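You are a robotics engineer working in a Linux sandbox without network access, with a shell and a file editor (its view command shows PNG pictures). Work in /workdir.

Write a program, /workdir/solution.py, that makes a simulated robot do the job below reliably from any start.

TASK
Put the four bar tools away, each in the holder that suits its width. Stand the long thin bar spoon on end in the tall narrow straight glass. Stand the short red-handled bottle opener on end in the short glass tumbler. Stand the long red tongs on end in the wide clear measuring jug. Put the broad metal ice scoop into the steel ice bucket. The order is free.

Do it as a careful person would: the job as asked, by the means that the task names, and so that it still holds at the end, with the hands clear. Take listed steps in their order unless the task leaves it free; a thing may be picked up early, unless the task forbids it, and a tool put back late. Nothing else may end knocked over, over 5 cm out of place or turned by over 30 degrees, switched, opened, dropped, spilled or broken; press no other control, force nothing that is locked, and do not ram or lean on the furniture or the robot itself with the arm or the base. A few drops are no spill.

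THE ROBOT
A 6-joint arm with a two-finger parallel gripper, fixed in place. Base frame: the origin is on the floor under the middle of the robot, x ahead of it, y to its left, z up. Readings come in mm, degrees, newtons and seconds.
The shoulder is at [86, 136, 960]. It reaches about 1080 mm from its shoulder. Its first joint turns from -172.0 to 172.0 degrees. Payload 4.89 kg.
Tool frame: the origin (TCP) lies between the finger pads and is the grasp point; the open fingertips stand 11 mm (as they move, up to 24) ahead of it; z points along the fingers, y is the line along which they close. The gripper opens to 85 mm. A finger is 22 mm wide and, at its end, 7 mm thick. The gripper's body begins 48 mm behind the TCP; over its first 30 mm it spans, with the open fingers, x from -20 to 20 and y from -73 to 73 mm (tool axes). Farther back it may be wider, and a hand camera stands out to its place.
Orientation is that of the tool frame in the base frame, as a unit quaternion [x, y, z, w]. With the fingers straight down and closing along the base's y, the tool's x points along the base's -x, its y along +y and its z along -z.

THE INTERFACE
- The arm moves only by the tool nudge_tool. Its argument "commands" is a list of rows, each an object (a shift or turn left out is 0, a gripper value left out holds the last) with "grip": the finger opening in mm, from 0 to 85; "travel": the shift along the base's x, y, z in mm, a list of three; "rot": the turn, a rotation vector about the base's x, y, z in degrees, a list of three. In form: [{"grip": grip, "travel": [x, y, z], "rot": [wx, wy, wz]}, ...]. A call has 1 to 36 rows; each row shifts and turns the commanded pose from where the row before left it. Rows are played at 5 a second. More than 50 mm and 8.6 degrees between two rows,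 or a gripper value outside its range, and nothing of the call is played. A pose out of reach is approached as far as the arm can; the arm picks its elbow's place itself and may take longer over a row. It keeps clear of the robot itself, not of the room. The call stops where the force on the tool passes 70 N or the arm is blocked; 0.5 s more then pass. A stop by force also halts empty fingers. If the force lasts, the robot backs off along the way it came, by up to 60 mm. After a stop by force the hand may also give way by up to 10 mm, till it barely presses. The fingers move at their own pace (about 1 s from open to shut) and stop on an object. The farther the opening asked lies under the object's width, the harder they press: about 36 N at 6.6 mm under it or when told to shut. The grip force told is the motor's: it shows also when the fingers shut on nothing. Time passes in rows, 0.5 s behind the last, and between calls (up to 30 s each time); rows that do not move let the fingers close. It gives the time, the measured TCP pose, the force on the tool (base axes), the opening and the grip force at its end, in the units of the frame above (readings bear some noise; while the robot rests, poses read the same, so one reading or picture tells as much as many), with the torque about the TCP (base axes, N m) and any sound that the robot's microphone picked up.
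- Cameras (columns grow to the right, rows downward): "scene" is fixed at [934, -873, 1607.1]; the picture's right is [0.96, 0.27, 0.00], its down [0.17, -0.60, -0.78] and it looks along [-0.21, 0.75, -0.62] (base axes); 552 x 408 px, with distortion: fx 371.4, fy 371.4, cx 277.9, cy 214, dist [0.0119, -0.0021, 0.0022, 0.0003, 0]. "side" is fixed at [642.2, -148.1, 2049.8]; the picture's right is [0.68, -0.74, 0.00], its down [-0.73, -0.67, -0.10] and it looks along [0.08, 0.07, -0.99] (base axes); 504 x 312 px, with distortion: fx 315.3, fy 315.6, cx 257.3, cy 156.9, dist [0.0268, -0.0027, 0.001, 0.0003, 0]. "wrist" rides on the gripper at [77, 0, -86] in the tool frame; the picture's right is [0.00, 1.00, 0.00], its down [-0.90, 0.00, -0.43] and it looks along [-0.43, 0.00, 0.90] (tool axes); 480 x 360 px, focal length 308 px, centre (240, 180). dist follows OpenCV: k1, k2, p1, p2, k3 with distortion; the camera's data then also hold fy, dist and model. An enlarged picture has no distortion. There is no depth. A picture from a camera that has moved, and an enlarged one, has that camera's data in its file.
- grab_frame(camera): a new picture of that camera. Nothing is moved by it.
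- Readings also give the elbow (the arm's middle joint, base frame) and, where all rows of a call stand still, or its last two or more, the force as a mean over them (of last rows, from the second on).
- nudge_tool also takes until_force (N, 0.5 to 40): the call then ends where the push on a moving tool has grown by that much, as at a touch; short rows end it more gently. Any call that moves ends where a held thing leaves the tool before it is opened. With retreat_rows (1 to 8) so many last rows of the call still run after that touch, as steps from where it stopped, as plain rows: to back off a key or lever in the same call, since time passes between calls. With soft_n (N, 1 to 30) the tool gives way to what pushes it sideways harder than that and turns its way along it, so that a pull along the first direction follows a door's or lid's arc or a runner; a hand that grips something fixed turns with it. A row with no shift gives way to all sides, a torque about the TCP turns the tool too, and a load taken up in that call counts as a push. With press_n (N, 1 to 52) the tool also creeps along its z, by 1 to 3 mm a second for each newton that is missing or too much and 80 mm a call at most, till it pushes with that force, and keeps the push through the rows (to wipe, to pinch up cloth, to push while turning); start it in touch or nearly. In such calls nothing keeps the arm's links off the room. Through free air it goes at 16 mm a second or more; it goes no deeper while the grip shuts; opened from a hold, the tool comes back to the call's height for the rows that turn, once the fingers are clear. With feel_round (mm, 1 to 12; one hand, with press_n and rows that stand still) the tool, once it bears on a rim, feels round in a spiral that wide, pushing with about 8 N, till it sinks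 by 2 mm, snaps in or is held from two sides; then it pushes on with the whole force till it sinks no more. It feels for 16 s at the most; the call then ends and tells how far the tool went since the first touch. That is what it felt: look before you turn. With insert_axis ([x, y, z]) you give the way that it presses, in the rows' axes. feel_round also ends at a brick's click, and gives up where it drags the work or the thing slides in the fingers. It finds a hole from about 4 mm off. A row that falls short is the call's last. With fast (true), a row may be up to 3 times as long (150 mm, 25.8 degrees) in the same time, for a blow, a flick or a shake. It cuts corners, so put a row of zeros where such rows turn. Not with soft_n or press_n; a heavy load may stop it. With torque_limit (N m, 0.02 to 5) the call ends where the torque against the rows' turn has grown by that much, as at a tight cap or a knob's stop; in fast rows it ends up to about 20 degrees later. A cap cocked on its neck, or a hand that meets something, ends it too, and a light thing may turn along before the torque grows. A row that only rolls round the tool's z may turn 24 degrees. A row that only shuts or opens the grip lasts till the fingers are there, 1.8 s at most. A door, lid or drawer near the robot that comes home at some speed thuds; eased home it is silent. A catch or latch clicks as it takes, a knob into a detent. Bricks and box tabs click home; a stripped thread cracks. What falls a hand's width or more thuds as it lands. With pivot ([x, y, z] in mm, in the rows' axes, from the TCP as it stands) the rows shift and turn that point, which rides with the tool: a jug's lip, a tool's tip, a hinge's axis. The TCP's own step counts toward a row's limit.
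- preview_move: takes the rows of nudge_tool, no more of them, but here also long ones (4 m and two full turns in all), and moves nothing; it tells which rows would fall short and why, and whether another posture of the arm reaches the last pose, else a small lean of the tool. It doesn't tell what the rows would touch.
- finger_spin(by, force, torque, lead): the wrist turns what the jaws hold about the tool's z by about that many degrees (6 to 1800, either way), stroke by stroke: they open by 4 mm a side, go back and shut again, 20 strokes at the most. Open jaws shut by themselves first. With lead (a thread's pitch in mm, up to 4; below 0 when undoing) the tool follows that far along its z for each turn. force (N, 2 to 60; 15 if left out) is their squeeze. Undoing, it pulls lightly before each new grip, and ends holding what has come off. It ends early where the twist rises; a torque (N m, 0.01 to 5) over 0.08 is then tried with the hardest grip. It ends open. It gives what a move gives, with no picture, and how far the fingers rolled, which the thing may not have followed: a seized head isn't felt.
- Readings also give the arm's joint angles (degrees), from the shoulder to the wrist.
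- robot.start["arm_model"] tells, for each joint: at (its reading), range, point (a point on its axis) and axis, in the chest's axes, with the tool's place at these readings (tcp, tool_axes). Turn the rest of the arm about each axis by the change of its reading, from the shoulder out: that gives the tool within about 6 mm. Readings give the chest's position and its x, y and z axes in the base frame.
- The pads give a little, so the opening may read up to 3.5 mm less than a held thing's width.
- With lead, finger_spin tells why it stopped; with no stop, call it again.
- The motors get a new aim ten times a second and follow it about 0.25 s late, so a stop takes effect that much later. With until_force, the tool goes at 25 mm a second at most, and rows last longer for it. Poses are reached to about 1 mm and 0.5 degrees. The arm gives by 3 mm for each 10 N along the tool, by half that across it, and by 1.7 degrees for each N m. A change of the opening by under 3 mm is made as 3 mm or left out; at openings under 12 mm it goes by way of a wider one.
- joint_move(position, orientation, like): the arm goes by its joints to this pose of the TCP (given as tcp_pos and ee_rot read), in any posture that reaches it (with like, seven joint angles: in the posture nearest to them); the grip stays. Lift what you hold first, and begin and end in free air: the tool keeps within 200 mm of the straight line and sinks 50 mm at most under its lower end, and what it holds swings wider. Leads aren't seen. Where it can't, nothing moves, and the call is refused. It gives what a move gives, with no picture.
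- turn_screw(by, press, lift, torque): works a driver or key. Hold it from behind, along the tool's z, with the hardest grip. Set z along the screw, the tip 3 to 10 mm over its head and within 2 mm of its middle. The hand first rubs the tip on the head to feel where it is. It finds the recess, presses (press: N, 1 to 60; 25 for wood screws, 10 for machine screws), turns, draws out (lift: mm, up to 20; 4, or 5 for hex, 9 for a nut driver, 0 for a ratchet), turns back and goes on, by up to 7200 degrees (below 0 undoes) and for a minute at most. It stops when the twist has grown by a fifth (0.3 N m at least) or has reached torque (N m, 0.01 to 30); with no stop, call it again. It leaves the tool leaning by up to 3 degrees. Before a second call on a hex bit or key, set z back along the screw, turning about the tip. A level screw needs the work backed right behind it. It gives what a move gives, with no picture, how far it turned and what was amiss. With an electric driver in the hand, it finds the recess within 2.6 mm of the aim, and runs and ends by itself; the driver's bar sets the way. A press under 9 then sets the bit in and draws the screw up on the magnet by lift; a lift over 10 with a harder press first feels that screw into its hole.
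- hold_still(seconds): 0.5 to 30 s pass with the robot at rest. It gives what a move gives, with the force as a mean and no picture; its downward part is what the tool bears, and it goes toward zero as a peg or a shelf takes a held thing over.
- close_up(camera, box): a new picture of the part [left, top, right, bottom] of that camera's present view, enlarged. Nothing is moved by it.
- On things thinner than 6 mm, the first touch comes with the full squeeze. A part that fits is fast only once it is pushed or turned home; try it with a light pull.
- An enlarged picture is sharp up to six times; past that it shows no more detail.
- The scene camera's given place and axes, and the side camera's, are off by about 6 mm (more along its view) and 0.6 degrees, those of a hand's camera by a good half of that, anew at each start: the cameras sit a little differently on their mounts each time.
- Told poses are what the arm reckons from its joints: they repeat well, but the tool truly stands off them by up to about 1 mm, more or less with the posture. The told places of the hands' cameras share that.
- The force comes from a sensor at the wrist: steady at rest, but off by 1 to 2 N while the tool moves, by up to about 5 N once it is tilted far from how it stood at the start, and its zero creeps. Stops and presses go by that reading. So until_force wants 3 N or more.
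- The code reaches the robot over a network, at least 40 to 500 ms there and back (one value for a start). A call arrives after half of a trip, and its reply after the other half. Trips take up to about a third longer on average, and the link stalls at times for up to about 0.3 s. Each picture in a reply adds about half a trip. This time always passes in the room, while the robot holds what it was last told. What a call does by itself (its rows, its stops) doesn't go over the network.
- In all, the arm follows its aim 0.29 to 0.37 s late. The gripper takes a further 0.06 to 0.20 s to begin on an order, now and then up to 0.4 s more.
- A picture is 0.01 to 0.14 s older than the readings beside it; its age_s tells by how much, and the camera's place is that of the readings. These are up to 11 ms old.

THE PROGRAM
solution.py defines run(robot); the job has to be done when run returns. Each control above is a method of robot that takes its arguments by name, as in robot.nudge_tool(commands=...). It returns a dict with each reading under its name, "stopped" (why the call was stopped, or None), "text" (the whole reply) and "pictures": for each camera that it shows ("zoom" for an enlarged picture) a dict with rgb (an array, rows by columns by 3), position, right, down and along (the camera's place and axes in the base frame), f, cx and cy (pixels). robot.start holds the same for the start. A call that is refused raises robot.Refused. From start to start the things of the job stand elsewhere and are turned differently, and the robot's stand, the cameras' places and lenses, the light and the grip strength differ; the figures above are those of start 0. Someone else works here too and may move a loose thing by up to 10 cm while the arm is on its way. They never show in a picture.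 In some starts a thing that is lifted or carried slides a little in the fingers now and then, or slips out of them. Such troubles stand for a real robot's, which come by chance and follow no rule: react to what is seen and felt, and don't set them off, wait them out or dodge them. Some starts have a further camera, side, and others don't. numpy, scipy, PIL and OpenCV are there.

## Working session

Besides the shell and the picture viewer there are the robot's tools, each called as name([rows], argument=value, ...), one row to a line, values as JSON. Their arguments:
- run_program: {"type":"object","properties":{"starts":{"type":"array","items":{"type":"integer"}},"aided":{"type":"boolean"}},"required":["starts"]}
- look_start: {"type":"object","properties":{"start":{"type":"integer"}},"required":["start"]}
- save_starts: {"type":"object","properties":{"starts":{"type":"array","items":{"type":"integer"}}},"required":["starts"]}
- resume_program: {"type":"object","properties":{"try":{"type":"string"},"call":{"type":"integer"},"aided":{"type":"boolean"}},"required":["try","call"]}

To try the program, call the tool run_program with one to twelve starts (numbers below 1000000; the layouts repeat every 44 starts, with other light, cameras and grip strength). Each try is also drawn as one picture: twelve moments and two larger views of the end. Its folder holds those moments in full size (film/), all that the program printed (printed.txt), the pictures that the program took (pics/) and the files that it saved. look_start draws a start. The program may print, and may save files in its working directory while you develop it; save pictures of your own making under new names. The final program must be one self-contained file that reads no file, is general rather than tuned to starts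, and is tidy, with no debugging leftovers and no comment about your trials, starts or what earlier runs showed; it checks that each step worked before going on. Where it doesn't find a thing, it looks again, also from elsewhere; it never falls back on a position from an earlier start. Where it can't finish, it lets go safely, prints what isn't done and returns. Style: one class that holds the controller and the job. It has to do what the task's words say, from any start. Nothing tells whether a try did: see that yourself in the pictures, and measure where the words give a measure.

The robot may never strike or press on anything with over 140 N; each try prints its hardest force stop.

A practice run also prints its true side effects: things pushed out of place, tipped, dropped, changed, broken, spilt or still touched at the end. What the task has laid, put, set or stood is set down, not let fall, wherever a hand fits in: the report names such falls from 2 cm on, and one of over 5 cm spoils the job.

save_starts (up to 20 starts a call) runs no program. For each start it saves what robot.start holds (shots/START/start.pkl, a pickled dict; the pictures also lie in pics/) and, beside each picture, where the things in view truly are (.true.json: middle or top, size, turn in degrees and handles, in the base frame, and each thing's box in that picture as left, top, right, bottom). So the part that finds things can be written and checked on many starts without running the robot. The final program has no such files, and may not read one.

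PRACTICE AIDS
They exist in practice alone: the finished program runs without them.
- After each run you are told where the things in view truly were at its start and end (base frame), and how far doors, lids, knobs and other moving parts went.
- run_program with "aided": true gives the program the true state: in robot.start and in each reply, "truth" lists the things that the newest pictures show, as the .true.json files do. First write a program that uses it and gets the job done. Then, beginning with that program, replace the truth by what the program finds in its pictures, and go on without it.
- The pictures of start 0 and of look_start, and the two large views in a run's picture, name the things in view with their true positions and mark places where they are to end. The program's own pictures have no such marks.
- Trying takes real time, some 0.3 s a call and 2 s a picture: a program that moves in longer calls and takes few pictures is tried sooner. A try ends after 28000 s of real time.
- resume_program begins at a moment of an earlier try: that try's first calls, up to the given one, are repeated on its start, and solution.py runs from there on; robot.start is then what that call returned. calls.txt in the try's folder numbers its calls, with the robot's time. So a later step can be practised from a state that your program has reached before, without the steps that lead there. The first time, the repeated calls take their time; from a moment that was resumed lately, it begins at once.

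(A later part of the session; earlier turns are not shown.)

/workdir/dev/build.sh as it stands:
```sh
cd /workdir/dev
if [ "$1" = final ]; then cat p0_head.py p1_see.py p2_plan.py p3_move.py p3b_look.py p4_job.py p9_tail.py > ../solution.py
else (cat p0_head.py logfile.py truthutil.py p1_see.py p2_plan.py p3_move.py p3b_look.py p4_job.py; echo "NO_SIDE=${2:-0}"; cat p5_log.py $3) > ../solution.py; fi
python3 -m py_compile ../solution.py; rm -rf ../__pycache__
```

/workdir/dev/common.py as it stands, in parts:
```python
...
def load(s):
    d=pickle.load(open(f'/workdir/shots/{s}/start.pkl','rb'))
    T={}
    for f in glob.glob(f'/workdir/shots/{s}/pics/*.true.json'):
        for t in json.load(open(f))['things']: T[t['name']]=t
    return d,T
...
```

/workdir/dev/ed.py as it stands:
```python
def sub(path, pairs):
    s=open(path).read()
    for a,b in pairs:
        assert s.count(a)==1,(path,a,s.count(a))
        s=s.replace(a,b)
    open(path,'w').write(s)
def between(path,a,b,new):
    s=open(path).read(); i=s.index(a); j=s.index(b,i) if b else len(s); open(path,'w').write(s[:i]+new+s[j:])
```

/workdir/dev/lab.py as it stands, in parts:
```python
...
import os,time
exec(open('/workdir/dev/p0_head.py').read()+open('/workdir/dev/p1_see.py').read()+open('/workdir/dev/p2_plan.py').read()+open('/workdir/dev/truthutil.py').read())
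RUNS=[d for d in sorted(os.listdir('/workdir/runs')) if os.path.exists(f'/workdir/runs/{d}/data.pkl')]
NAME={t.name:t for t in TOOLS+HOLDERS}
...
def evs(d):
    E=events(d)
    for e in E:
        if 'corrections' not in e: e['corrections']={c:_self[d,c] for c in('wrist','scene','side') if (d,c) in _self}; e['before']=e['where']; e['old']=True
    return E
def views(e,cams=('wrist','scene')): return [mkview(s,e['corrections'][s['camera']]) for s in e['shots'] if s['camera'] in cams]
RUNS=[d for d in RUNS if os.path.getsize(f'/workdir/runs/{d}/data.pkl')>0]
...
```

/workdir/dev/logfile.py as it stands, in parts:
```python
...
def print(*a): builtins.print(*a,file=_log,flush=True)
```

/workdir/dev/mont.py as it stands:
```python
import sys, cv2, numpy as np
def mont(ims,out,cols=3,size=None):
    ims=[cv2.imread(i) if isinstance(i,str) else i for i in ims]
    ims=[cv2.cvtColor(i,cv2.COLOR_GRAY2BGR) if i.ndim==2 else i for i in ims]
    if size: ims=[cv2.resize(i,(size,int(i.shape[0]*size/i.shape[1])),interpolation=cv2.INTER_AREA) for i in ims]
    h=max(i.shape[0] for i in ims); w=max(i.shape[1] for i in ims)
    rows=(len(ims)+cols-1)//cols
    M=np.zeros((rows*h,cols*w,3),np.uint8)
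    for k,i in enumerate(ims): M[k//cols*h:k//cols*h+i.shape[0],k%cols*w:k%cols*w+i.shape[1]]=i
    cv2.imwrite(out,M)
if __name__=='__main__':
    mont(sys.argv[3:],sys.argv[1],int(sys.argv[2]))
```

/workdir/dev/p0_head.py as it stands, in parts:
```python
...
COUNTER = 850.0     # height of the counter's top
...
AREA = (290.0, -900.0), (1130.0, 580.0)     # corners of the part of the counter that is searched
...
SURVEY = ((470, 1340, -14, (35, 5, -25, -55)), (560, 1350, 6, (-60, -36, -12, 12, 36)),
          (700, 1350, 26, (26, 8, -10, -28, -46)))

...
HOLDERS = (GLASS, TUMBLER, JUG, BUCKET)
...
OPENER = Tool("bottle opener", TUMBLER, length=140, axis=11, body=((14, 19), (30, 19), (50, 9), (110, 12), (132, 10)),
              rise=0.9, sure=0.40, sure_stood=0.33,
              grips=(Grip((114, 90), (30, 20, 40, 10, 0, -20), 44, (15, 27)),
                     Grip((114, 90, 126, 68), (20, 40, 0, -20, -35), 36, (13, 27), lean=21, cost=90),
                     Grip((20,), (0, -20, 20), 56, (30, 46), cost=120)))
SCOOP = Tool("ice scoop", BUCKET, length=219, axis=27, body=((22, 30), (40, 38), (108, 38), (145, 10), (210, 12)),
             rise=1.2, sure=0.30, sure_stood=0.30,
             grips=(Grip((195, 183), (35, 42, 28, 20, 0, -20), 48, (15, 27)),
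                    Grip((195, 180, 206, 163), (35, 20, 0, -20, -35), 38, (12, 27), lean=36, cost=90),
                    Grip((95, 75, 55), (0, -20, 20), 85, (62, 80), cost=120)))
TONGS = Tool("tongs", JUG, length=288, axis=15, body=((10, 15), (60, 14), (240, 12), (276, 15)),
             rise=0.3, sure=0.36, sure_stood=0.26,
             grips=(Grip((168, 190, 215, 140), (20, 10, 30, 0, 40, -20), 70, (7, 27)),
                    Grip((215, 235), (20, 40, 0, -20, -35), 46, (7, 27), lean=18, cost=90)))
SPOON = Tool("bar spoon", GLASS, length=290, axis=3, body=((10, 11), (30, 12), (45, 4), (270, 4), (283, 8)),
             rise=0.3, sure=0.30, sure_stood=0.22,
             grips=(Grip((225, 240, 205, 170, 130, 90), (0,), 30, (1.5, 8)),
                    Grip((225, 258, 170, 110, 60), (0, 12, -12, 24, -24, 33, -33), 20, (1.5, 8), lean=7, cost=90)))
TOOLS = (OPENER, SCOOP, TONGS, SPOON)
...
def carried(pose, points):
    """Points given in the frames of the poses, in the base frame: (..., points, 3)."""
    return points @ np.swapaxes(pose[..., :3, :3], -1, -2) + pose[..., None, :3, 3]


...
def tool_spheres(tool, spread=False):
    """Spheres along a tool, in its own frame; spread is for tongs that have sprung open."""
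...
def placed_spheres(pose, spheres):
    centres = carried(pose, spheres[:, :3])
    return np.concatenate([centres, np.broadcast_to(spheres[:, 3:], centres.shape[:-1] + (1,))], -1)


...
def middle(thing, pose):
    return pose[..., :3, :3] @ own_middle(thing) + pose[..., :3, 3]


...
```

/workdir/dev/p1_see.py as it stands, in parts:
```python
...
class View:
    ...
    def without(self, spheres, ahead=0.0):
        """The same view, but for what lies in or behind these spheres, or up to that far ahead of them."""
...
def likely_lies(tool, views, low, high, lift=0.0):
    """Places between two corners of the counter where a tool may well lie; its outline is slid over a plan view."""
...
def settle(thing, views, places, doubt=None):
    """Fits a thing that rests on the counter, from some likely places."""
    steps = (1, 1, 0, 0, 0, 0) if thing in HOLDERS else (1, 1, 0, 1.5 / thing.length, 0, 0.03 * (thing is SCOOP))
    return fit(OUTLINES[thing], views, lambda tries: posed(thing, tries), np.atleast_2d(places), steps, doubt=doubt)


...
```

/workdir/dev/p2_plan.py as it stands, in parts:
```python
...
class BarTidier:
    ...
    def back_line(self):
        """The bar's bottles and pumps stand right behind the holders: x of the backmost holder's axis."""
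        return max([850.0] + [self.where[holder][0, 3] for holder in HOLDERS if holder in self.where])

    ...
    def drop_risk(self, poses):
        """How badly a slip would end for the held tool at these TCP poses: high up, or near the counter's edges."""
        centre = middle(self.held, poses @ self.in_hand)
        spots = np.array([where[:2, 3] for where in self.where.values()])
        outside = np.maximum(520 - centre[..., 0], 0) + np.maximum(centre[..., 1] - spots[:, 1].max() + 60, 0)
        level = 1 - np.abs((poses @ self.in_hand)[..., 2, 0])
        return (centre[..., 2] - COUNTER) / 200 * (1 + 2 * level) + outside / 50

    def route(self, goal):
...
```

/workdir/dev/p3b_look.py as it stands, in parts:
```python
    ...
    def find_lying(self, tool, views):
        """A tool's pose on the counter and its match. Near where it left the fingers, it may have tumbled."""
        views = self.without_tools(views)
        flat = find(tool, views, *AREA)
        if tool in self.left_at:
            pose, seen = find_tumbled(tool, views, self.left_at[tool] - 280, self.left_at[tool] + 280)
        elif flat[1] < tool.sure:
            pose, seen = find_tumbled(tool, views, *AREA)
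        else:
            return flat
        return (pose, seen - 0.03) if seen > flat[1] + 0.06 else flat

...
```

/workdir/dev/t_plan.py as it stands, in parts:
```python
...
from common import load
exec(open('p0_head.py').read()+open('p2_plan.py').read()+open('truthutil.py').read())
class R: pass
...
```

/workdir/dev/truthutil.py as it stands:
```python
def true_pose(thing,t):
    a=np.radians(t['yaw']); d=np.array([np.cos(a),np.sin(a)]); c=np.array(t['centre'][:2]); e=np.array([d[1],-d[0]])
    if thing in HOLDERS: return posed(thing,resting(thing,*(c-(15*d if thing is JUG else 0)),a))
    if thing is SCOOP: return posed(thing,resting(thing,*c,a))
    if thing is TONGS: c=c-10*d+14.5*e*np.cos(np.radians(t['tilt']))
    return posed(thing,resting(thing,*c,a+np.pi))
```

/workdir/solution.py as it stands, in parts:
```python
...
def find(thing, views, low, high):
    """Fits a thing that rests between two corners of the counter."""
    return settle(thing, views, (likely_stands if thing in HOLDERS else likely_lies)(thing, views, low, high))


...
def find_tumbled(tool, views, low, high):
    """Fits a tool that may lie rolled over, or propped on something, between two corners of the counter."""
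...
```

View /tmp/m.png

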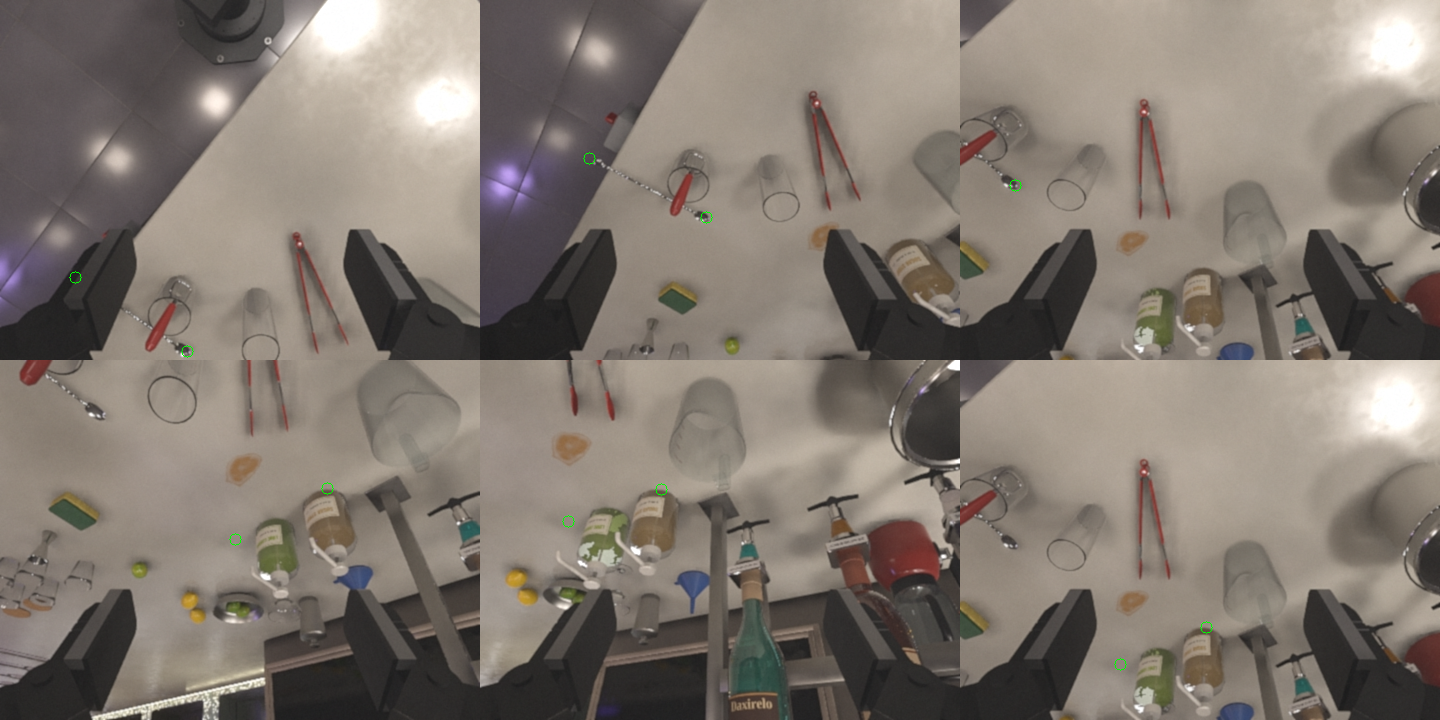

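```bash
cd /workdir/dev; cat t_survey.py; cat common.py; cat p5_log.py; cat truthutil.py; cat two.sh; ls ../runs | tr '\n' ' '
```

```text
from lab import *
low,high=(290,-900),(1130,580)
order=(BUCKET,TONGS,SCOOP,OPENER,SPOON,TUMBLER,GLASS,JUG); out={}
print([t.name[-5:] for t in order])
for d in RUNS[int(sys.argv[1])::2]:
    e=events(d)[0]; V=[mkview(s) for s in e['shots']]; P={t:true_pose(t,e['truth'][t.name]) for t in order}
    W=[v for v in V if v.camera=='wrist']; t0=time.time(); where={}; o=''
    for t in order:
        where[t],r=find(t,W,low,high); o+=f' {r:.2f}'
    for k in range(2):
        out[d,'wrist']=fit_camera(W,where,3.,True)
        for t in order: where[t],r=settle(t,W,place_of(t,where[t]))
    for cam in('scene','side'):
        F=[v for v in V if v.camera==cam]
        if F: out[d,cam]=fit_camera(F,where,6.,False)
    where[JUG]=turned_to_handle(W,where[JUG]); out[d]={t.name:w for t,w in where.items()}
    print(d[4:],o,'|',' '.join(f'{apart(t,where[t],P[t]):4.1f}' for t in order),'jug',round(np.degrees(wrapped(place_of(JUG,where[JUG])[3]-place_of(JUG,P[JUG])[3]))),f'{time.time()-t0:.0f}s')
pickle.dump(out,open(f'self{sys.argv[1]}.pkl','wb'))
import pickle, json, glob, numpy as np, cv2
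def load(s):
    d=pickle.load(open(f'/workdir/shots/{s}/start.pkl','rb'))
    T={}
    for f in glob.glob(f'/workdir/shots/{s}/pics/*.true.json'):
        for t in json.load(open(f))['things']: T[t['name']]=t
    return d,T
from scipy.spatial.transform import Rotation as Rot
import sys; sys.path.insert(0,'/workdir/dev')
from mont import mont
def proj(c,P):
    v=np.asarray(P,float)-np.asarray(c['position']); z=v@np.asarray(c['along'])
    x=(v@np.asarray(c['right']))/z; y=(v@np.asarray(c['down']))/z
    if 'dist' in c:
        k1,k2,p1,p2,k3=c['dist']; r2=x*x+y*y; g=1+k1*r2+k2*r2*r2
        x,y=x*g+2*p1*x*y+p2*(r2+2*x*x), y*g+p1*(r2+2*y*y)+2*p2*x*y
    return np.stack([c['cx']+c['f']*x, c['cy']+c.get('fy',c['f'])*y],-1)
def plane(c,o,a,b,ra,rb,s,grid=None):
    A,B=np.meshgrid(np.arange(ra[0],ra[1],1/s),np.arange(rb[0],rb[1],1/s))
    uv=proj(c,np.asarray(o)+A[...,None]*np.asarray(a)+B[...,None]*np.asarray(b)).astype(np.float32)
    im=cv2.remap(np.ascontiguousarray(c['rgb'][...,::-1]),uv[...,0]-.5,uv[...,1]-.5,cv2.INTER_CUBIC)
    if grid:
        ov=im.copy()
        for x in range(int(np.ceil(ra[0]/grid))*grid,ra[1],grid):
            u=int((x-ra[0])*s); cv2.line(ov,(u,0),(u,im.shape[0]),(0,255,255) if x else (0,0,255),1)
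        for x in range(int(np.ceil(rb[0]/grid))*grid,rb[1],grid):
            u=int((x-rb[0])*s); cv2.line(ov,(0,u),(im.shape[1],u),(0,255,255) if x else (0,0,255),1)
        im=cv2.addWeighted(im,.75,ov,.25,0)
        for x in range(int(np.ceil(ra[0]/grid))*grid,ra[1],grid): cv2.putText(im,str(x),(int((x-ra[0])*s)-8,10),0,.33,(0,255,0),1)
        for x in range(int(np.ceil(rb[0]/grid))*grid,rb[1],grid): cv2.putText(im,str(x),(0,int((x-rb[0])*s)+3),0,.33,(0,255,0),1)
    return im
def events(d):
    out=[]
    with open(f'/workdir/runs/{d}/data.pkl','rb') as f:
        while True:
            try: e=pickle.load(f)
            except EOFError: break
            out.append(e)
    return out
def dec(s): return dict(s,rgb=cv2.imdecode(s['rgb'],1))
def tile(ims,cols,path='/workdir/view/a.png',w=None):
    if w: ims=[cv2.resize(i,(w,int(i.shape[0]*w/i.shape[1])),interpolation=cv2.INTER_AREA) for i in ims]
    H=max(i.shape[0] for i in ims); W=max(i.shape[1] for i in ims)
    ims=[cv2.copyMakeBorder(np.ascontiguousarray(i),0,H-i.shape[0],0,W-i.shape[1],0) for i in ims]
    ims+=[0*ims[0]]*(-len(ims)%cols)
    cv2.imwrite(path,np.vstack([np.hstack(ims[k:k+cols]) for k in range(0,len(ims),cols)])[...,::-1])

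import pickle,time,resource
EMPTY=0
NAME={t.name:t for t in TOOLS+HOLDERS}
def _wrap(f):
    def g(*a,**k):
        r=f(*a,**k); _scores.append(f"{f.__name__}({a[0].name[-5:]}) {r[1]:.2f}"); return r
    return g
_scores=[]
find,find_again,find_tumbled,find_leaning,find_held=map(_wrap,(find,find_again,find_tumbled,find_leaning,find_held))
class Spy:
    def __init__(s,robot,owner): s.r=robot; s.o=owner; s.start=robot.start; s.Refused=robot.Refused
    def _seen(s,r):
        for t in r.get('truth') or []: s.o.see(t)
        return r
    def nudge_tool(s,**k): return s._seen(s.r.nudge_tool(**k))
    def _pic(s,r,cam,key):
        p=r['pictures'][key]; s.o.shots.append(dict(p,rgb=cv2.imencode('.png',p['rgb'])[1],camera=cam,pose=s.o.pose,opening=s.o.reading['grip_width'])); return s._seen(r)
    def grab_frame(s,camera): return s._pic(s.r.grab_frame(camera=camera),camera,camera)
    def close_up(s,camera,box): return s._pic(s.r.close_up(camera=camera,box=box),camera,'zoom')
class Logged(BarTidier):
    def __init__(self,robot):
        self.shots=[]; self.last={t['name']:t for t in robot.start.get('truth') or []}; self.data=open('data.pkl','wb')
        BarTidier.__init__(self,Spy(robot,self))
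    def see(self,t):
        n=t['name']
        if n in self.last and not (self.held and self.held.name==n) and n in NAME:
            d=np.array(t['centre'])-self.last[n]['centre']
            if np.linalg.norm(d)>2.5: print(f"  MOVED {n} {d} to {t['centre']} yaw {self.last[n].get('yaw')}->{t.get('yaw')} tilt {t.get('tilt')}")
        self.last[n]=t
    def fixed_cameras(self):
        return BarTidier.fixed_cameras(self)[:1 if NO_SIDE else 2]
    def nudge(self, rows, **options):
        try: return BarTidier.nudge(self, rows, **options)
        finally:
            r=self.reading; print(f"  {r['t']:.1f} {len(rows)}r {options.get('until_force','')} p{np.round(r['tcp_pos'])} F{r['contact_force']} g{r['grip_width']} {(r['stopped'] or '')[:40]}")
    def keep(self,tag,tool,before,note=''):
        print(f"# {self.reading['t']:.0f} {tag} {tool and tool.name[-5:]} {note} | {' '.join(_scores)}"); _scores.clear()
        pickle.dump(dict(tag=tag,tool=tool and tool.name,shots=self.shots,truth=dict(self.last),in_hand=self.in_hand,corrections=self.corrections,
            held=self.held and self.held.name,before={k.name:v for k,v in before.items()},where={k.name:v for k,v in self.where.items()},t=self.reading['t']),self.data); self.data.flush(); self.shots=[]
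    def err(self,t):
        if t.name not in self.last or t not in self.where: return '-'
        p=place_of(t,self.where[t]); odd=f"[z{p[2]-COUNTER:.0f} p{np.degrees(p[4]):.0f} r{np.degrees(p[5]):.0f} tilt{self.last[t.name].get('tilt')}]" if abs(p[4])>1e-3 else ''
        return f"{apart(t,self.where[t],true_pose(t,self.last[t.name])):.0f}"+odd
    def survey(self):
        before=dict(self.where); done=[]
        try: done=BarTidier.survey(self)
        finally: self.keep('survey',None,before,' '.join(t.name[-5:]+':'+('in' if t in done else self.err(t)) for t in HOLDERS+TOOLS)+f' mem{resource.getrusage(resource.RUSAGE_SELF).ru_maxrss//1024} cpu{time.process_time():.0f}')
        if not before and EMPTY:
            for t in TOOLS:
                self.travel(self.plan_look(t.holder)); find_leaning(t,self.without_rim([self.look('wrist')],t.holder),self.where[t.holder][:3,3]); self.keep('empty',t,self.where)
        return done
    def confirm(self,tool,tolerance):
        before=dict(self.where)
        try: BarTidier.confirm(self,tool,tolerance)
        finally: self.keep('pre' if tolerance==10 else 'landed',tool,before,f"shift {apart(tool,before[tool],self.where[tool]):.0f} err {self.err(tool)}")
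    def pick(self,tool):
        BarTidier.pick(self,tool); G=np.linalg.inv(self.in_hand)
        print('==',tool.name,'u',G[0,3].round(),'a',np.degrees(np.arcsin(-G[0,2])).round(),'U' if G[0,0]<0 else 'L','lean',np.degrees(np.arcsin(self.pose[2,1])).round(),'family',tool.grips.index(self.grip),'w',self.opening)
    def watch_held_tool(self):
        before=dict(self.where); h=self.held.holder; r=BarTidier.watch_held_tool(self); e=''
        if self.held.name in self.last:
            T=self.last[self.held.name]; c=carried(np.linalg.inv(self.pose@r),np.array([T['centre'],T['handles'][0]])); e=f"true c {c[0].round()} h {c[1].round()}"
        self.keep('held',self.held,before,f"tip shift {(r-self.in_hand)[:3,3].round()} holder {apart(h,before[h],self.where[h]):.0f} {e}"); return r
    def is_standing(self,tool,views):
        r=BarTidier.is_standing(self,tool,views)
        if len(views)<5: self.keep('after',tool,self.where,f'{r}')
        return r

def run(robot):
    Logged(robot).run()
def true_pose(thing,t):
    a=np.radians(t['yaw']); d=np.array([np.cos(a),np.sin(a)]); c=np.array(t['centre'][:2]); e=np.array([d[1],-d[0]])
    if thing in HOLDERS: return posed(thing,resting(thing,*(c-(15*d if thing is JUG else 0)),a))
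    if thing is SCOOP: return posed(thing,resting(thing,*c,a))
    if thing is TONGS: c=c-10*d+14.5*e*np.cos(np.radians(t['tilt']))
    return posed(thing,resting(thing,*c,a+np.pi))
export OMP_NUM_THREADS=1; f=$1; shift; (python3 $f 0 "$@" > /tmp/a0.txt 2>&1 &  python3 $f 1 "$@" > /tmp/a1.txt 2>&1; wait); cat /tmp/a0.txt /tmp/a1.txt
004_start0 005_start0 006_start0 007_start1 007_start11 007_start12 007_start13 007_start2 007_start3 007_start4 007_start6 007_start7 007_start9 008_start10 008_start23 009_start1 009_start11 009_start12 009_start13 009_start15 009_start18 009_start2 009_start3 009_start4 009_start6 009_start7 009_start9 011_start12 012_start0 012_start14 012_start16 012_start17 012_start19 012_start20 012_start21 012_start22 012_start25 012_start5 012_start7 012_start8 013_start0 013_start17 013_start21 013_start22 013_start25 013_start5 014_start22 014_start23 014_start24 014_start26 014_start27 014_start28 014_start29 014_start30 015_start31 015_start32 015_start34 015_start36 016_start133 016_start134 016_start135 016_start136 016_start138 016_start141 016_start142 016_start156 
```

```bash
cd /workdir/dev; python3 - <<'EOF'
import json,glob,numpy as np
for s in range(44):
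    T={}
    for p in glob.glob(f'/workdir/shots/{s}/pics/*.true.json')+glob.glob(f'/workdir/shots/{s}/*.true.json'):
        d=json.load(open(p))
        if s==0 and not T: print(str(d)[:400])
        for t in (d if isinstance(d,list) else d.get('things',[])): T[t['name']]=t
    n=['bar spoon','bottle opener','tongs','ice scoop','tall glass','tumbler','measuring jug','ice bucket']
    print(s,' '.join('%4d,%4d |'%tuple(T[k]['middle'][:2]) if k in T else '    ?     |' for k in n), [int(T[k]['middle'][0]) for k in T if 'push' in k][:1],[tuple(np.int32(T[k]['middle'][:2]).tolist()) for k in T if 'pump' in k][:1])
EOF
```

```text
{'time_s': 0.0, 'things': [{'name': 'bar spoon', 'centre': [718.0, -370.0, 854.0], 'size': [290.0, 24.0, 7.0], 'yaw': 78.0, 'tilt': 0, 'foot_top_z': [850.0, 857.0], 'handles': [[709.0, -413.0, 853.0]], 'box': [0, 233, 89, 248]}, {'name': 'tall glass', 'centre': [980.0, -430.0, 925.0], 'size': [64.0, 62.0, 150.0], 'yaw': -20.0, 'tilt': 0, 'foot_top_z': [850.0, 1000.0]}, {'name': 'bottle opener', 'cTraceback (most recent call last):
  File "<stdin>", line 9, in <module>
  File "<stdin>", line 9, in <genexpr>
KeyError: 'middle'
```

```bash
cd /workdir/dev; python3 - <<'EOF'
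from common import *
for s in range(44):
    _,T=load(s)
    n=['bar spoon','bottle opener','tongs','ice scoop','tall glass','tumbler','measuring jug','ice bucket']
    print('%2d'%s,''.join('%4d,%4d|'%tuple(T[k]['centre'][:2]) if k in T else '    ?    |' for k in n), [int(T[k]['centre'][0]) for k in T if 'push' in k][:1],[int(T[k]['centre'][0]) for k in T if 'pump' in k][:1])
EOF
```

```text
 0  718,-370| 520,-283| 555, -99| 648, 184| 980,-430| 886,-269| 865,-110| 905,  80| [] []
 1  472,-359| 665,-249| 597,  40| 578, 289| 752,-441| 889,-319| 957, -93| 906, 343| [] []
 2  574,-350| 551, -35| 429, 265| 602, 324| 823,-313| 922,-319| 807, -50| 783, 393| [] []
 3  543,-410| 457, -77| 658,-143| 554, 252| 800,-407| 972,-202| 925, -43| 928, 246| [] []
 4  416,-278| 565,-252| 618,  17| 554, 265| 916,-288| 615,-407| 934, -27| 920, 396| [] []
 5  508,-473| 484,-252| 721,-252| 527,  32| 728,-493| 897,-441| 742,-115| 944, 104| [] []
 6  419,-795| 601,-471| 529,-300| 399, -89| 592,-598| 450,-685| 855,-377| 911, -21| [] []
 7  532,-462| 531,-317| 523,-134| 563, 230| 966,-377| 716,-364| 902,-181| 931, 240| [] []
 8  629,-361| 677, -63| 572,-136| 526, 205| 899,-349|1024,-341|1025,-121| 815, 374| [] []
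 9  759,-423| 580,-169| 476,  26| 490, 281| 982,-396| 859,-175| 890,  32| 906, 295| [] []
10  643,-214| 635,  88| 788, 222| 560, 406| 766,-345| 887,-270|1059, 249| 857, 475| [] []
11  560,-328| 725, -99| 453,-111| 514, 170| 746,-235| 929,-213| 938,  38| 829, 439| [] []
12  681,-370| 529,-187| 600, -38| 572, 321|1013,-422| 959,-293| 846, -34| 968, 317| [] []
13  624,-412| 488,-174| 528, -16| 557, 374| 797,-350| 903,-238| 875, -74| 838, 323| [] []
14  814,-437| 862,-167| 778,  -3| 687, 208|1032,-393| 991,-251|1097, -37| 995, 374| [] []
15  490,-245| 491, -11| 549, 134| 663, 287| 889,-300| 961, -28| 730, -42| 926, 354| [] []
16  511,-521| 715,-435| 526,-229| 658, -28| 820,-604| 975,-460| 871,-265| 892,  42| [] []
17  451,-349| 458,  21| 570, 102| 549, 391| 666,-394| 876,-203| 830,   7| 942, 335| [] []
18  564,-434| 651,-208| 574,  95| 567, 389| 835,-444| 768,-265| 861, -31| 963, 374| [] []
19  601,-178| 542,   7| 585, 132| 522, 296| 640,-329| 679, -43| 842, 132| 958, 369| [] []
20  637,-190| 738, -95| 537, 111| 535, 263| 945, -70| 660,-320| 882,  88| 881, 337| [] []
21  539,-358| 685,-110| 635, 139| 534, 349|1022,-401| 866,-449| 937,  21| 844, 419| [] []
22  506,-402| 509,-191| 618,  68| 469, 401| 897,-399| 710,-136| 902,-103| 709, 312| [] []
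23  755,-185| 614,-140| 507,  64| 497, 311| 914,-368| 665,-252| 934, 126| 811, 404| [] []
24  636,-414| 598,-167| 615,  78| 629, 446| 909,-347| 812,-187|1047,  32| 817, 272| [] []
25  629,-317| 477,  22| 535, 172| 519, 431| 942,-123| 709, -23| 960, 146| 981, 440| [] []
26  517, -91| 767,   7| 627, 205| 522, 440| 681,-345| 897, -32| 969, 228| 889, 469| [] []
27  576,-421| 656, -78| 637,-222| 571, 250| 788,-397|1013,-168| 900, 154| 770, 385| [] []
28  650,-543| 550,-466| 602,-233| 573,  58| 973,-492| 768,-380| 928,-247|1014,  -5| [] []
29  711,-145| 541,-280| 733,  -5| 585, 220| 994,-473| 940,-279|1027,  79| 825, 335| [] []
30  371,-592| 448,-257| 421, -79| 380, 141| 542,-648| 588,-240| 802,-283| 909, 147| [] []
31  427,-320| 408, -83| 581, -29| 536, 357| 908,-330| 734,-241| 786,  14| 897, 333| [] []
32  583,-436| 692,-224| 637, -66| 682, 223| 912,-404|1020,-388| 886,-206| 983, 329| [] []
33  727,-375| 591,-128| 639,  84| 717, 289| 976,-318| 744, -12| 956, 107| 941, 355| [] []
34  622,-343| 475,  41| 648, 128| 707, 463| 906,-388| 722,-116| 871,  50| 890, 451| [] []
35  761,-225| 610, -83| 580,  35| 535, 253| 955,-410| 856,-227| 879,  49| 859, 373| [] []
36  561,-500| 503,-259| 710,-109| 583, 215| 787,-407| 932,-362| 980, -88| 959, 321| [] []
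37  615,-403| 547,-188| 499,  80| 579, 385| 914,-211| 992,  -1| 768,  15| 842, 394| [] []
38  498,-393| 535,-104| 586,  38| 553, 402| 743,-181| 748,-296| 858, 140| 919, 351| [] []
39  655,-355| 528, -97| 626,  48| 623, 385|1021,-199| 985, -36|1083, 109| 864, 387| [] []
40  631,-305| 560,-124| 481,  63| 450, 372| 940,-364| 759,-114| 845,  87| 926, 411| [] []
41  733,-360| 822,-337| 584, -92| 746, 394| 956,-428|1025,-255| 920, -98| 978, 202| [] []
42  520,-296| 513, -60| 657, 106| 629, 335| 717,-209| 782, -81| 969,   9| 998, 259| [] []
43  465,-388| 663, -65| 562,-155| 467, 268| 947,-399| 756,-392| 867,-138| 900, 222| [] []
```

```bash
cd /workdir/dev; cat > t_margin.py <<'EOF'
from lab import *
exec(open('/workdir/dev/p1_see.py').read())
def holder_spheres(h,where,tool=None):
    top=h.floor+tool.length if tool else h.height
    z=np.linspace(h.girth*.7,top-h.girth*.4,8)
    r=h.girth+(h.overhang*np.clip((z-h.height)/max(top-h.height,1),0,1) if tool else 0)
    return placed_spheres(where,np.c_[0*z,0*z,z,r+0*z])
out=[]
runs=[d for d in RUNS if d[:3]>='012' or d in('009_start6','007_start6')]
for d in runs[int(sys.argv[1])::2]:
    for k,e in enumerate([e for e in evs(d) if e['tag']=='survey']):
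        if not all(h.name in e['where'] for h in HOLDERS): continue
        W=views(e,('wrist',))[:14]; F=views(e,('scene',))[:1]; S=views(e,('side',))[:1]
        T=e['truth']; lying={t:true_pose(t,T[t.name]) for t in TOOLS if T[t.name]['centre'][2]<890}
        back=max(e['where'][h.name][0,3] for h in HOLDERS)
        hs=np.concatenate([holder_spheres(t.holder,e['where'][t.holder.name],None if t in lying else t) for t in TOOLS if t not in lying or t is SCOOP])
        for t in [NAME[n.replace('_',' ')] for n in sys.argv[2:]]:
            others=[placed_spheres(e['where'][o.name],tool_spheres(o,True)) for o in (TONGS,SCOOP,OPENER,SPOON)[:(TONGS,SCOOP,OPENER,SPOON).index(t)] if o.name in e['where']]
            def prep(V,mask):
                s=others+([hs] if mask else [])
                return [v.without(np.concatenate(s)) for v in V] if s else V
            row=[]
            for V,hi in ((prep(W,0),1130),(prep(W,1),back+20),(prep(W+F,1),back+20)):
                c=likely_lies(t,V,AREA[0],(hi,AREA[1][1]))
                if t in lying:
                    near=np.linalg.norm(c[:,:2]-middle(t,lying[t])[:2],axis=1)<90
                    tr=settle(t,V,c[near])[1] if near.any() else -1; c=c[~near]
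                else: tr=np.nan
                P,fa=settle(t,V,c)
                row+=[tr,fa]
            print(d,k,t.name[-5:],' '.join('%.2f'%x for x in row),np.round(middle(t,P)[:2]),'tilt',T[t.name]['tilt'],flush=True)
EOF
time timeout 570 sh two.sh t_margin.py bar_spoon | sed 's/_start/ /'
```

```text
real	9m30.005s
user	0m0.008s
sys	0m0.002s
```

```bash
pkill -f t_margin; cat /tmp/a0.txt /tmp/a1.txt | sed 's/_start/ /; s/spoon //'
```

```text
009 6 1 0.48 0.28 0.48 0.21 0.48 0.21 [ 570. -394.] tilt 11
009 6 2 0.37 0.32 0.40 0.32 0.40 0.29 [ 365. -115.] tilt 11
009 6 3 0.38 0.28 0.39 0.25 0.39 0.24 [311. -46.] tilt 11
009 6 4 nan 0.28 nan 0.25 nan 0.24 [311. -47.] tilt 70
012 16 0 0.57 0.32 0.57 0.31 0.57 0.31 [ 453. -436.] tilt 0
012 16 1 0.58 0.29 0.58 0.28 0.58 0.28 [ 377. -821.] tilt 0
012 16 2 nan 0.32 nan 0.32 nan 0.32 [ 376. -889.] tilt 70
012 20 0 0.49 0.31 0.49 0.33 0.51 0.31 [496. 248.] tilt 0
Traceback (most recent call last):
  File "/workdir/dev/t_margin.py", line 29, in <module>
    P,fa=settle(t,V,c)
         ~~~~~~^^^^^^^
  File "<string>", line 276, in settle
  File "<string>", line 268, in fit
  File "<string>", line 205, in climb
ValueError: operands could not be broadcast together with shapes (0,1) (0,24,6) 
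012 14 0 0.53 0.35 0.53 0.35 0.53 0.32 [772. -47.] tilt 0
012 14 1 0.52 0.31 0.52 0.31 0.52 0.29 [ 895. -335.] tilt 0
012 14 2 nan 0.29 nan 0.32 nan 0.30 [1115. -296.] tilt 111
012 19 0 0.44 0.32 0.44 0.25 0.45 0.25 [ 698. -142.] tilt 0
012 19 1 0.42 0.30 0.45 0.26 0.46 0.25 [462. 304.] tilt 0
012 19 2 nan 0.31 nan 0.22 nan 0.23 [986. 436.] tilt 112
012 21 0 0.55 0.33 0.55 0.30 0.55 0.28 [513. 306.] tilt 0
012 21 1 0.54 0.32 0.54 0.26 0.54 0.26 [ 662. -169.] tilt 0
012 21 2 0.53 0.34 0.53 0.23 0.54 0.23 [ 705. -185.] tilt 0
012 21 3 0.54 0.33 0.54 0.27 0.54 0.28 [ 452. -409.] tilt 0
012 21 4 0.54 0.32 0.54 0.29 0.54 0.31 [ 457. -406.] tilt 0
012 21 5 nan 0.33 nan 0.33 nan 0.33 [ 380. -841.] tilt 112
012 21 6 nan 0.32 nan 0.24 nan 0.22 [408. 353.] tilt 112
012 21 7 nan 0.32 nan 0.25 nan 0.24 [409. 411.] tilt 112
012 21 8 nan 0.32 nan 0.24 nan 0.24 [887. 502.] tilt 112
012 21 9 nan 0.31 nan 0.21 nan 0.23 [889. 496.] tilt 112
012 21 10 nan 0.31 nan 0.33 nan 0.30 [1021. -425.] tilt 112
012 21 11 nan 0.31 nan 0.22 nan 0.22 [407. 352.] tilt 112
012 21 12 nan 0.30 nan 0.26 nan 0.27 [ 381. -839.] tilt 112
012 21 13 nan 0.31 nan 0.21 nan 0.24 [877. 501.] tilt 112
012 21 14 nan 0.31 nan 0.22 nan 0.20 [ 854. -865.] tilt 112
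012 8 0 0.59 0.33 0.59 0.33 0.59 0.34 [ 583. -277.] tilt 0
012 8 1 nan 0.24 nan 0.24 nan 0.23 [456. 351.] tilt 98
012 8 2 nan 0.24 nan 0.24 nan 0.24 [452. 127.] tilt 98
012 8 3 nan 0.24 nan 0.23 nan 0.23 [453. -92.] tilt 98
012 8 4 nan 0.26 nan 0.26 nan 0.25 [451. 109.] tilt 98
012 8 5 nan 0.24 nan 0.24 nan 0.23 [452. 129.] tilt 98
012 8 6 nan 0.30 nan 0.29 nan 0.29 [ 413. -861.] tilt 98
012 8 7 nan 0.24 nan 0.23 nan 0.23 [455. 349.] tilt 98
012 8 8 nan 0.25 nan 0.25 nan 0.24 [457. 351.] tilt 98
012 8 9 nan 0.24 nan 0.24 nan 0.24 [ 873. -336.] tilt 98
012 8 10 nan 0.24 nan 0.24 nan 0.24 [452. -92.] tilt 98
012 8 11 nan 0.25 nan 0.25 nan 0.24 [451. 119.] tilt 98
012 8 12 nan 0.29 nan 0.29 nan 0.29 [ 417. -889.] tilt 98
012 8 13 nan 0.24 nan 0.24 nan 0.23 [452. 126.] tilt 98
012 8 14 nan 0.25 nan 0.25 nan 0.23 [458. 412.] tilt 98
013 17 0 0.56 0.29 0.56 0.29 0.56 0.28 [428. 433.] tilt 0
013 17 1 nan 0.28 nan 0.23 nan 0.24 [ 308. -860.] tilt 70
013 17 2 nan 0.30 nan 0.22 nan 0.22 [ 738. -708.] tilt 70
013 22 0 0.43 0.31 0.43 0.23 0.44 0.22 [680. 491.] tilt 0
013 22 1 0.54 0.31 0.54 0.26 0.56 0.23 [664.  88.] tilt 0
013 22 2 0.54 0.29 0.54 0.29 0.55 0.28 [733. 127.] tilt 0
013 22 3 0.53 0.32 0.53 0.27 0.55 0.27 [701. 121.] tilt 0
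013 22 4 0.50 0.32 0.50 0.18 0.52 0.26 [736.  56.] tilt 0
013 22 5 0.53 0.32 0.53 0.26 0.54 0.26 [723.  68.] tilt 0
013 22 6 0.50 0.32 0.50 0.21 0.51 0.22 [ 451. -119.] tilt 0
013 22 7 0.52 0.32 0.52 0.24 0.54 0.26 [ 512. -167.] tilt 0
```

```bash
cd /workdir/dev; cat > /tmp/e.py <<'EOF'
import sys; sys.path.insert(0,'/workdir/dev')
from ed import sub
sub('p0_head.py',[('(700, 1350, 26, (26, 8, -10, -28, -46)))','(700, 1350, 26, (26, 8, -10, -28, -46, -62)))')])
sub('p3b_look.py',[('''        flat = find(tool, views, *AREA)
        if tool in self.left_at:
            pose, seen = find_tumbled(tool, views, self.left_at[tool] - 280, self.left_at[tool] + 280)
        elif flat[1] < tool.sure:
            pose, seen = find_tumbled(tool, views, *AREA)
        else:
            return flat
''','''        low, high = AREA[0], (self.back_line() + 20, AREA[1][1])
        flat = find(tool, views, low, high)
        if tool in self.left_at:
            low, high = self.left_at[tool] - 280, np.minimum(self.left_at[tool] + 280, high)
        elif flat[1] > tool.sure:
            return flat
        pose, seen = find_tumbled(tool, views, low, high)
''')])
sub('p2_plan.py',[('''        """How badly a slip would end for the held tool at these TCP poses: high up, or near the counter's edges."""
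        centre = middle(self.held, poses @ self.in_hand)
        spots = np.array([where[:2, 3] for where in self.where.values()])
        outside = np.maximum(520 - centre[..., 0], 0) + np.maximum(centre[..., 1] - spots[:, 1].max() + 60, 0)
        level = 1 - np.abs((poses @ self.in_hand)[..., 2, 0])
        return (centre[..., 2] - COUNTER) / 200 * (1 + 2 * level) + outside / 50
''','''        """How badly a fall of the held tool would end at these TCP poses: high up, near an edge or over a holder."""
        centre = middle(self.held, poses @ self.in_hand)
        spots = np.array([where[:2, 3] for where in self.where.values()])
        outside = np.maximum(520 - centre[..., 0], 0) + np.maximum(centre[..., 1] - spots[:, 1].max() + 60, 0)
        level = 1 - np.abs((poses @ self.in_hand)[..., 2, 0])
        body = carried(poses @ self.in_hand, tool_spheres(self.held)[::2, :3])[..., :2]
        over = sum(np.clip(holder.girth + 70 - np.linalg.norm(body - where[:2, 3], axis=-1).min(-1), 0, 70)
                   for holder, where in self.where.items() if holder in HOLDERS and holder is not self.held.holder)
        return (centre[..., 2] - COUNTER) / 200 * (1 + 2 * level) + outside / 50 + over / 20
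''')])
EOF
python3 /tmp/e.py; sh build.sh final; awk 'length>120' ../solution.py; cat t_plan.py
```

```text
import sys,time
from common import load
exec(open('p0_head.py').read()+open('p2_plan.py').read()+open('truthutil.py').read())
class R: pass
def setpose(b,P): b.reading=dict(b.reading,tcp_pos=P[:3,3],ee_rot=Rotation.from_matrix(P[:3,:3]).as_quat())
import pickle; A=pickle.load(open('room.pkl','rb'))
for s in range(int(sys.argv[1]),44,2):
    d,T=load(s); r=R(); r.start=d; b=BarTidier(r)
    b.where={t:true_pose(t,T[t.name]) for t in TOOLS+HOLDERS}
    out=[];t0=time.time(); todo=list(TOOLS); to=0; tr=0; n=0
    while todo and n<8:
        n+=1
        t1=time.time(); t=b.next_tool(todo); to+=time.time()-t1
        try:
            gr,g,c=b.plan_grasp(t,b.where[t]); b.opening=gr.opening; b.grip=gr
            if g is None: raise Setback(t.name)
            ih=np.linalg.inv(g)@b.where[t]
            G=np.linalg.inv(ih); r1=b.clearance(g,gr.opening,None,t)
            t1=time.time()
            n1=len(b.route(b.approach(g,APPROACH))); setpose(b,shifted(g,LIFT*UP)); b.held=t;b.in_hand=ih; b.taken_from=b.where.pop(t)
            hv,h,c=b.plan_stand(t,gr,ih)
            if c>45:
                p,c2=b.plan_parking()
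                if c2+10<c:
                    b.route(shifted(p,LIFT*UP)); b.held=None; b.where[t]=p@ih; setpose(b,b.approach(p,APPROACH)); out.append(f'RELAY {t.name[-5:]} {c:.0f}>{c2:.0f}'); continue
            if hv is None or not np.isfinite(c): raise Setback('stand '+t.name)
            w=b.route(hv); tr+=time.time()-t1
            hs=placed_spheres(np.concatenate([w,[h]]),hand_spheres(gr.opening)); xm=(hs[...,0]+hs[...,3]).max()+A[s%44][0,2]
            out.append(f"{t.name[-3:]}{'*'*t.grips.index(gr)} a{np.degrees(np.arcsin(-G[0,2])):.0f}{'U' if G[0,0]<0 else 'L'} r{r1:.0f}/{b.clearance(h,gr.opening,(t,ih),t):.0f} c{c:.0f}"+(f" X{xm:.0f}" if xm>1020 else ''))
            b.held=None; setpose(b,b.withdrawn(h,t,ih,RETREAT)); todo.remove(t)
        except Setback as e: out.append('FAIL '+str(e)); b.held=None; todo.remove(t)
    print(s,'|'.join(out),f'{to:.0f}s')
```

```bash
cd /workdir/dev; time timeout 570 sh two.sh t_plan.py > /tmp/plan.txt; grep -c . /tmp/plan.txt; grep -E "FAIL|RELAY|Error|X1" /tmp/plan.txt | cut -c1-220; rm -rf ../__pycache__
```

```text
44
2 ner a30L r34/14 c70 X1020|oop a42L r25/30 c21|ngs a20U r42/33 c16|oon a0U r34/33 c20 13s
10 ner a30U r34/19 c23|RELAY scoop inf>40|oop a42U r30/16 c25|ngs a10U r19/36 c28|oon a0U r34/42 c18 11s
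18 RELAY pener 80>33|ner a30U r34/19 c21|oop a42U r30/16 c41|ngs a10L r43/30 c20|oon a0U r34/38 c19 10s
32 ner a30U r12/11 c72|RELAY scoop inf>40|oop a42U r30/16 c25|ngs a20U r42/33 c17|oon a0U r34/36 c21 7s
40 ner a30L r34/19 c23|RELAY scoop inf>49|oop a42U r30/16 c34|ngs a20U r42/33 c16|oon a0U r34/25 c27 12s
42 ner a30U r34/19 c23|RELAY scoop inf>55|oop a42U r30/16 c40|ngs a30L r39/32 c19|oon a0U r34/37 c18 10s
3 RELAY pener 74>44|ner a30U r34/17 c31|oop a42U r30/16 c25|ngs a20U r42/33 c16|oon a0U r34/45 c18 19s
21 ner a30U r34/17 c23|RELAY scoop inf>38|oop a35L r33/21 c25|ngs a20U r42/33 c16|oon a0U r34/32 c30 X1023 7s
23 ner a30L r34/17 c23|oop a42L r25/26 c23|ngs a20U r42/31 c17|RELAY spoon inf>40|oon a0U r34/24 c28 7s
25 ner a30U r34/19 c22|oop a35U r33/12 c58 X1057|ngs a10L r43/30 c25|oon a0U r34/23 c25 6s
real	5m28.546s
user	10m28.164s
sys	0m11.375s
```

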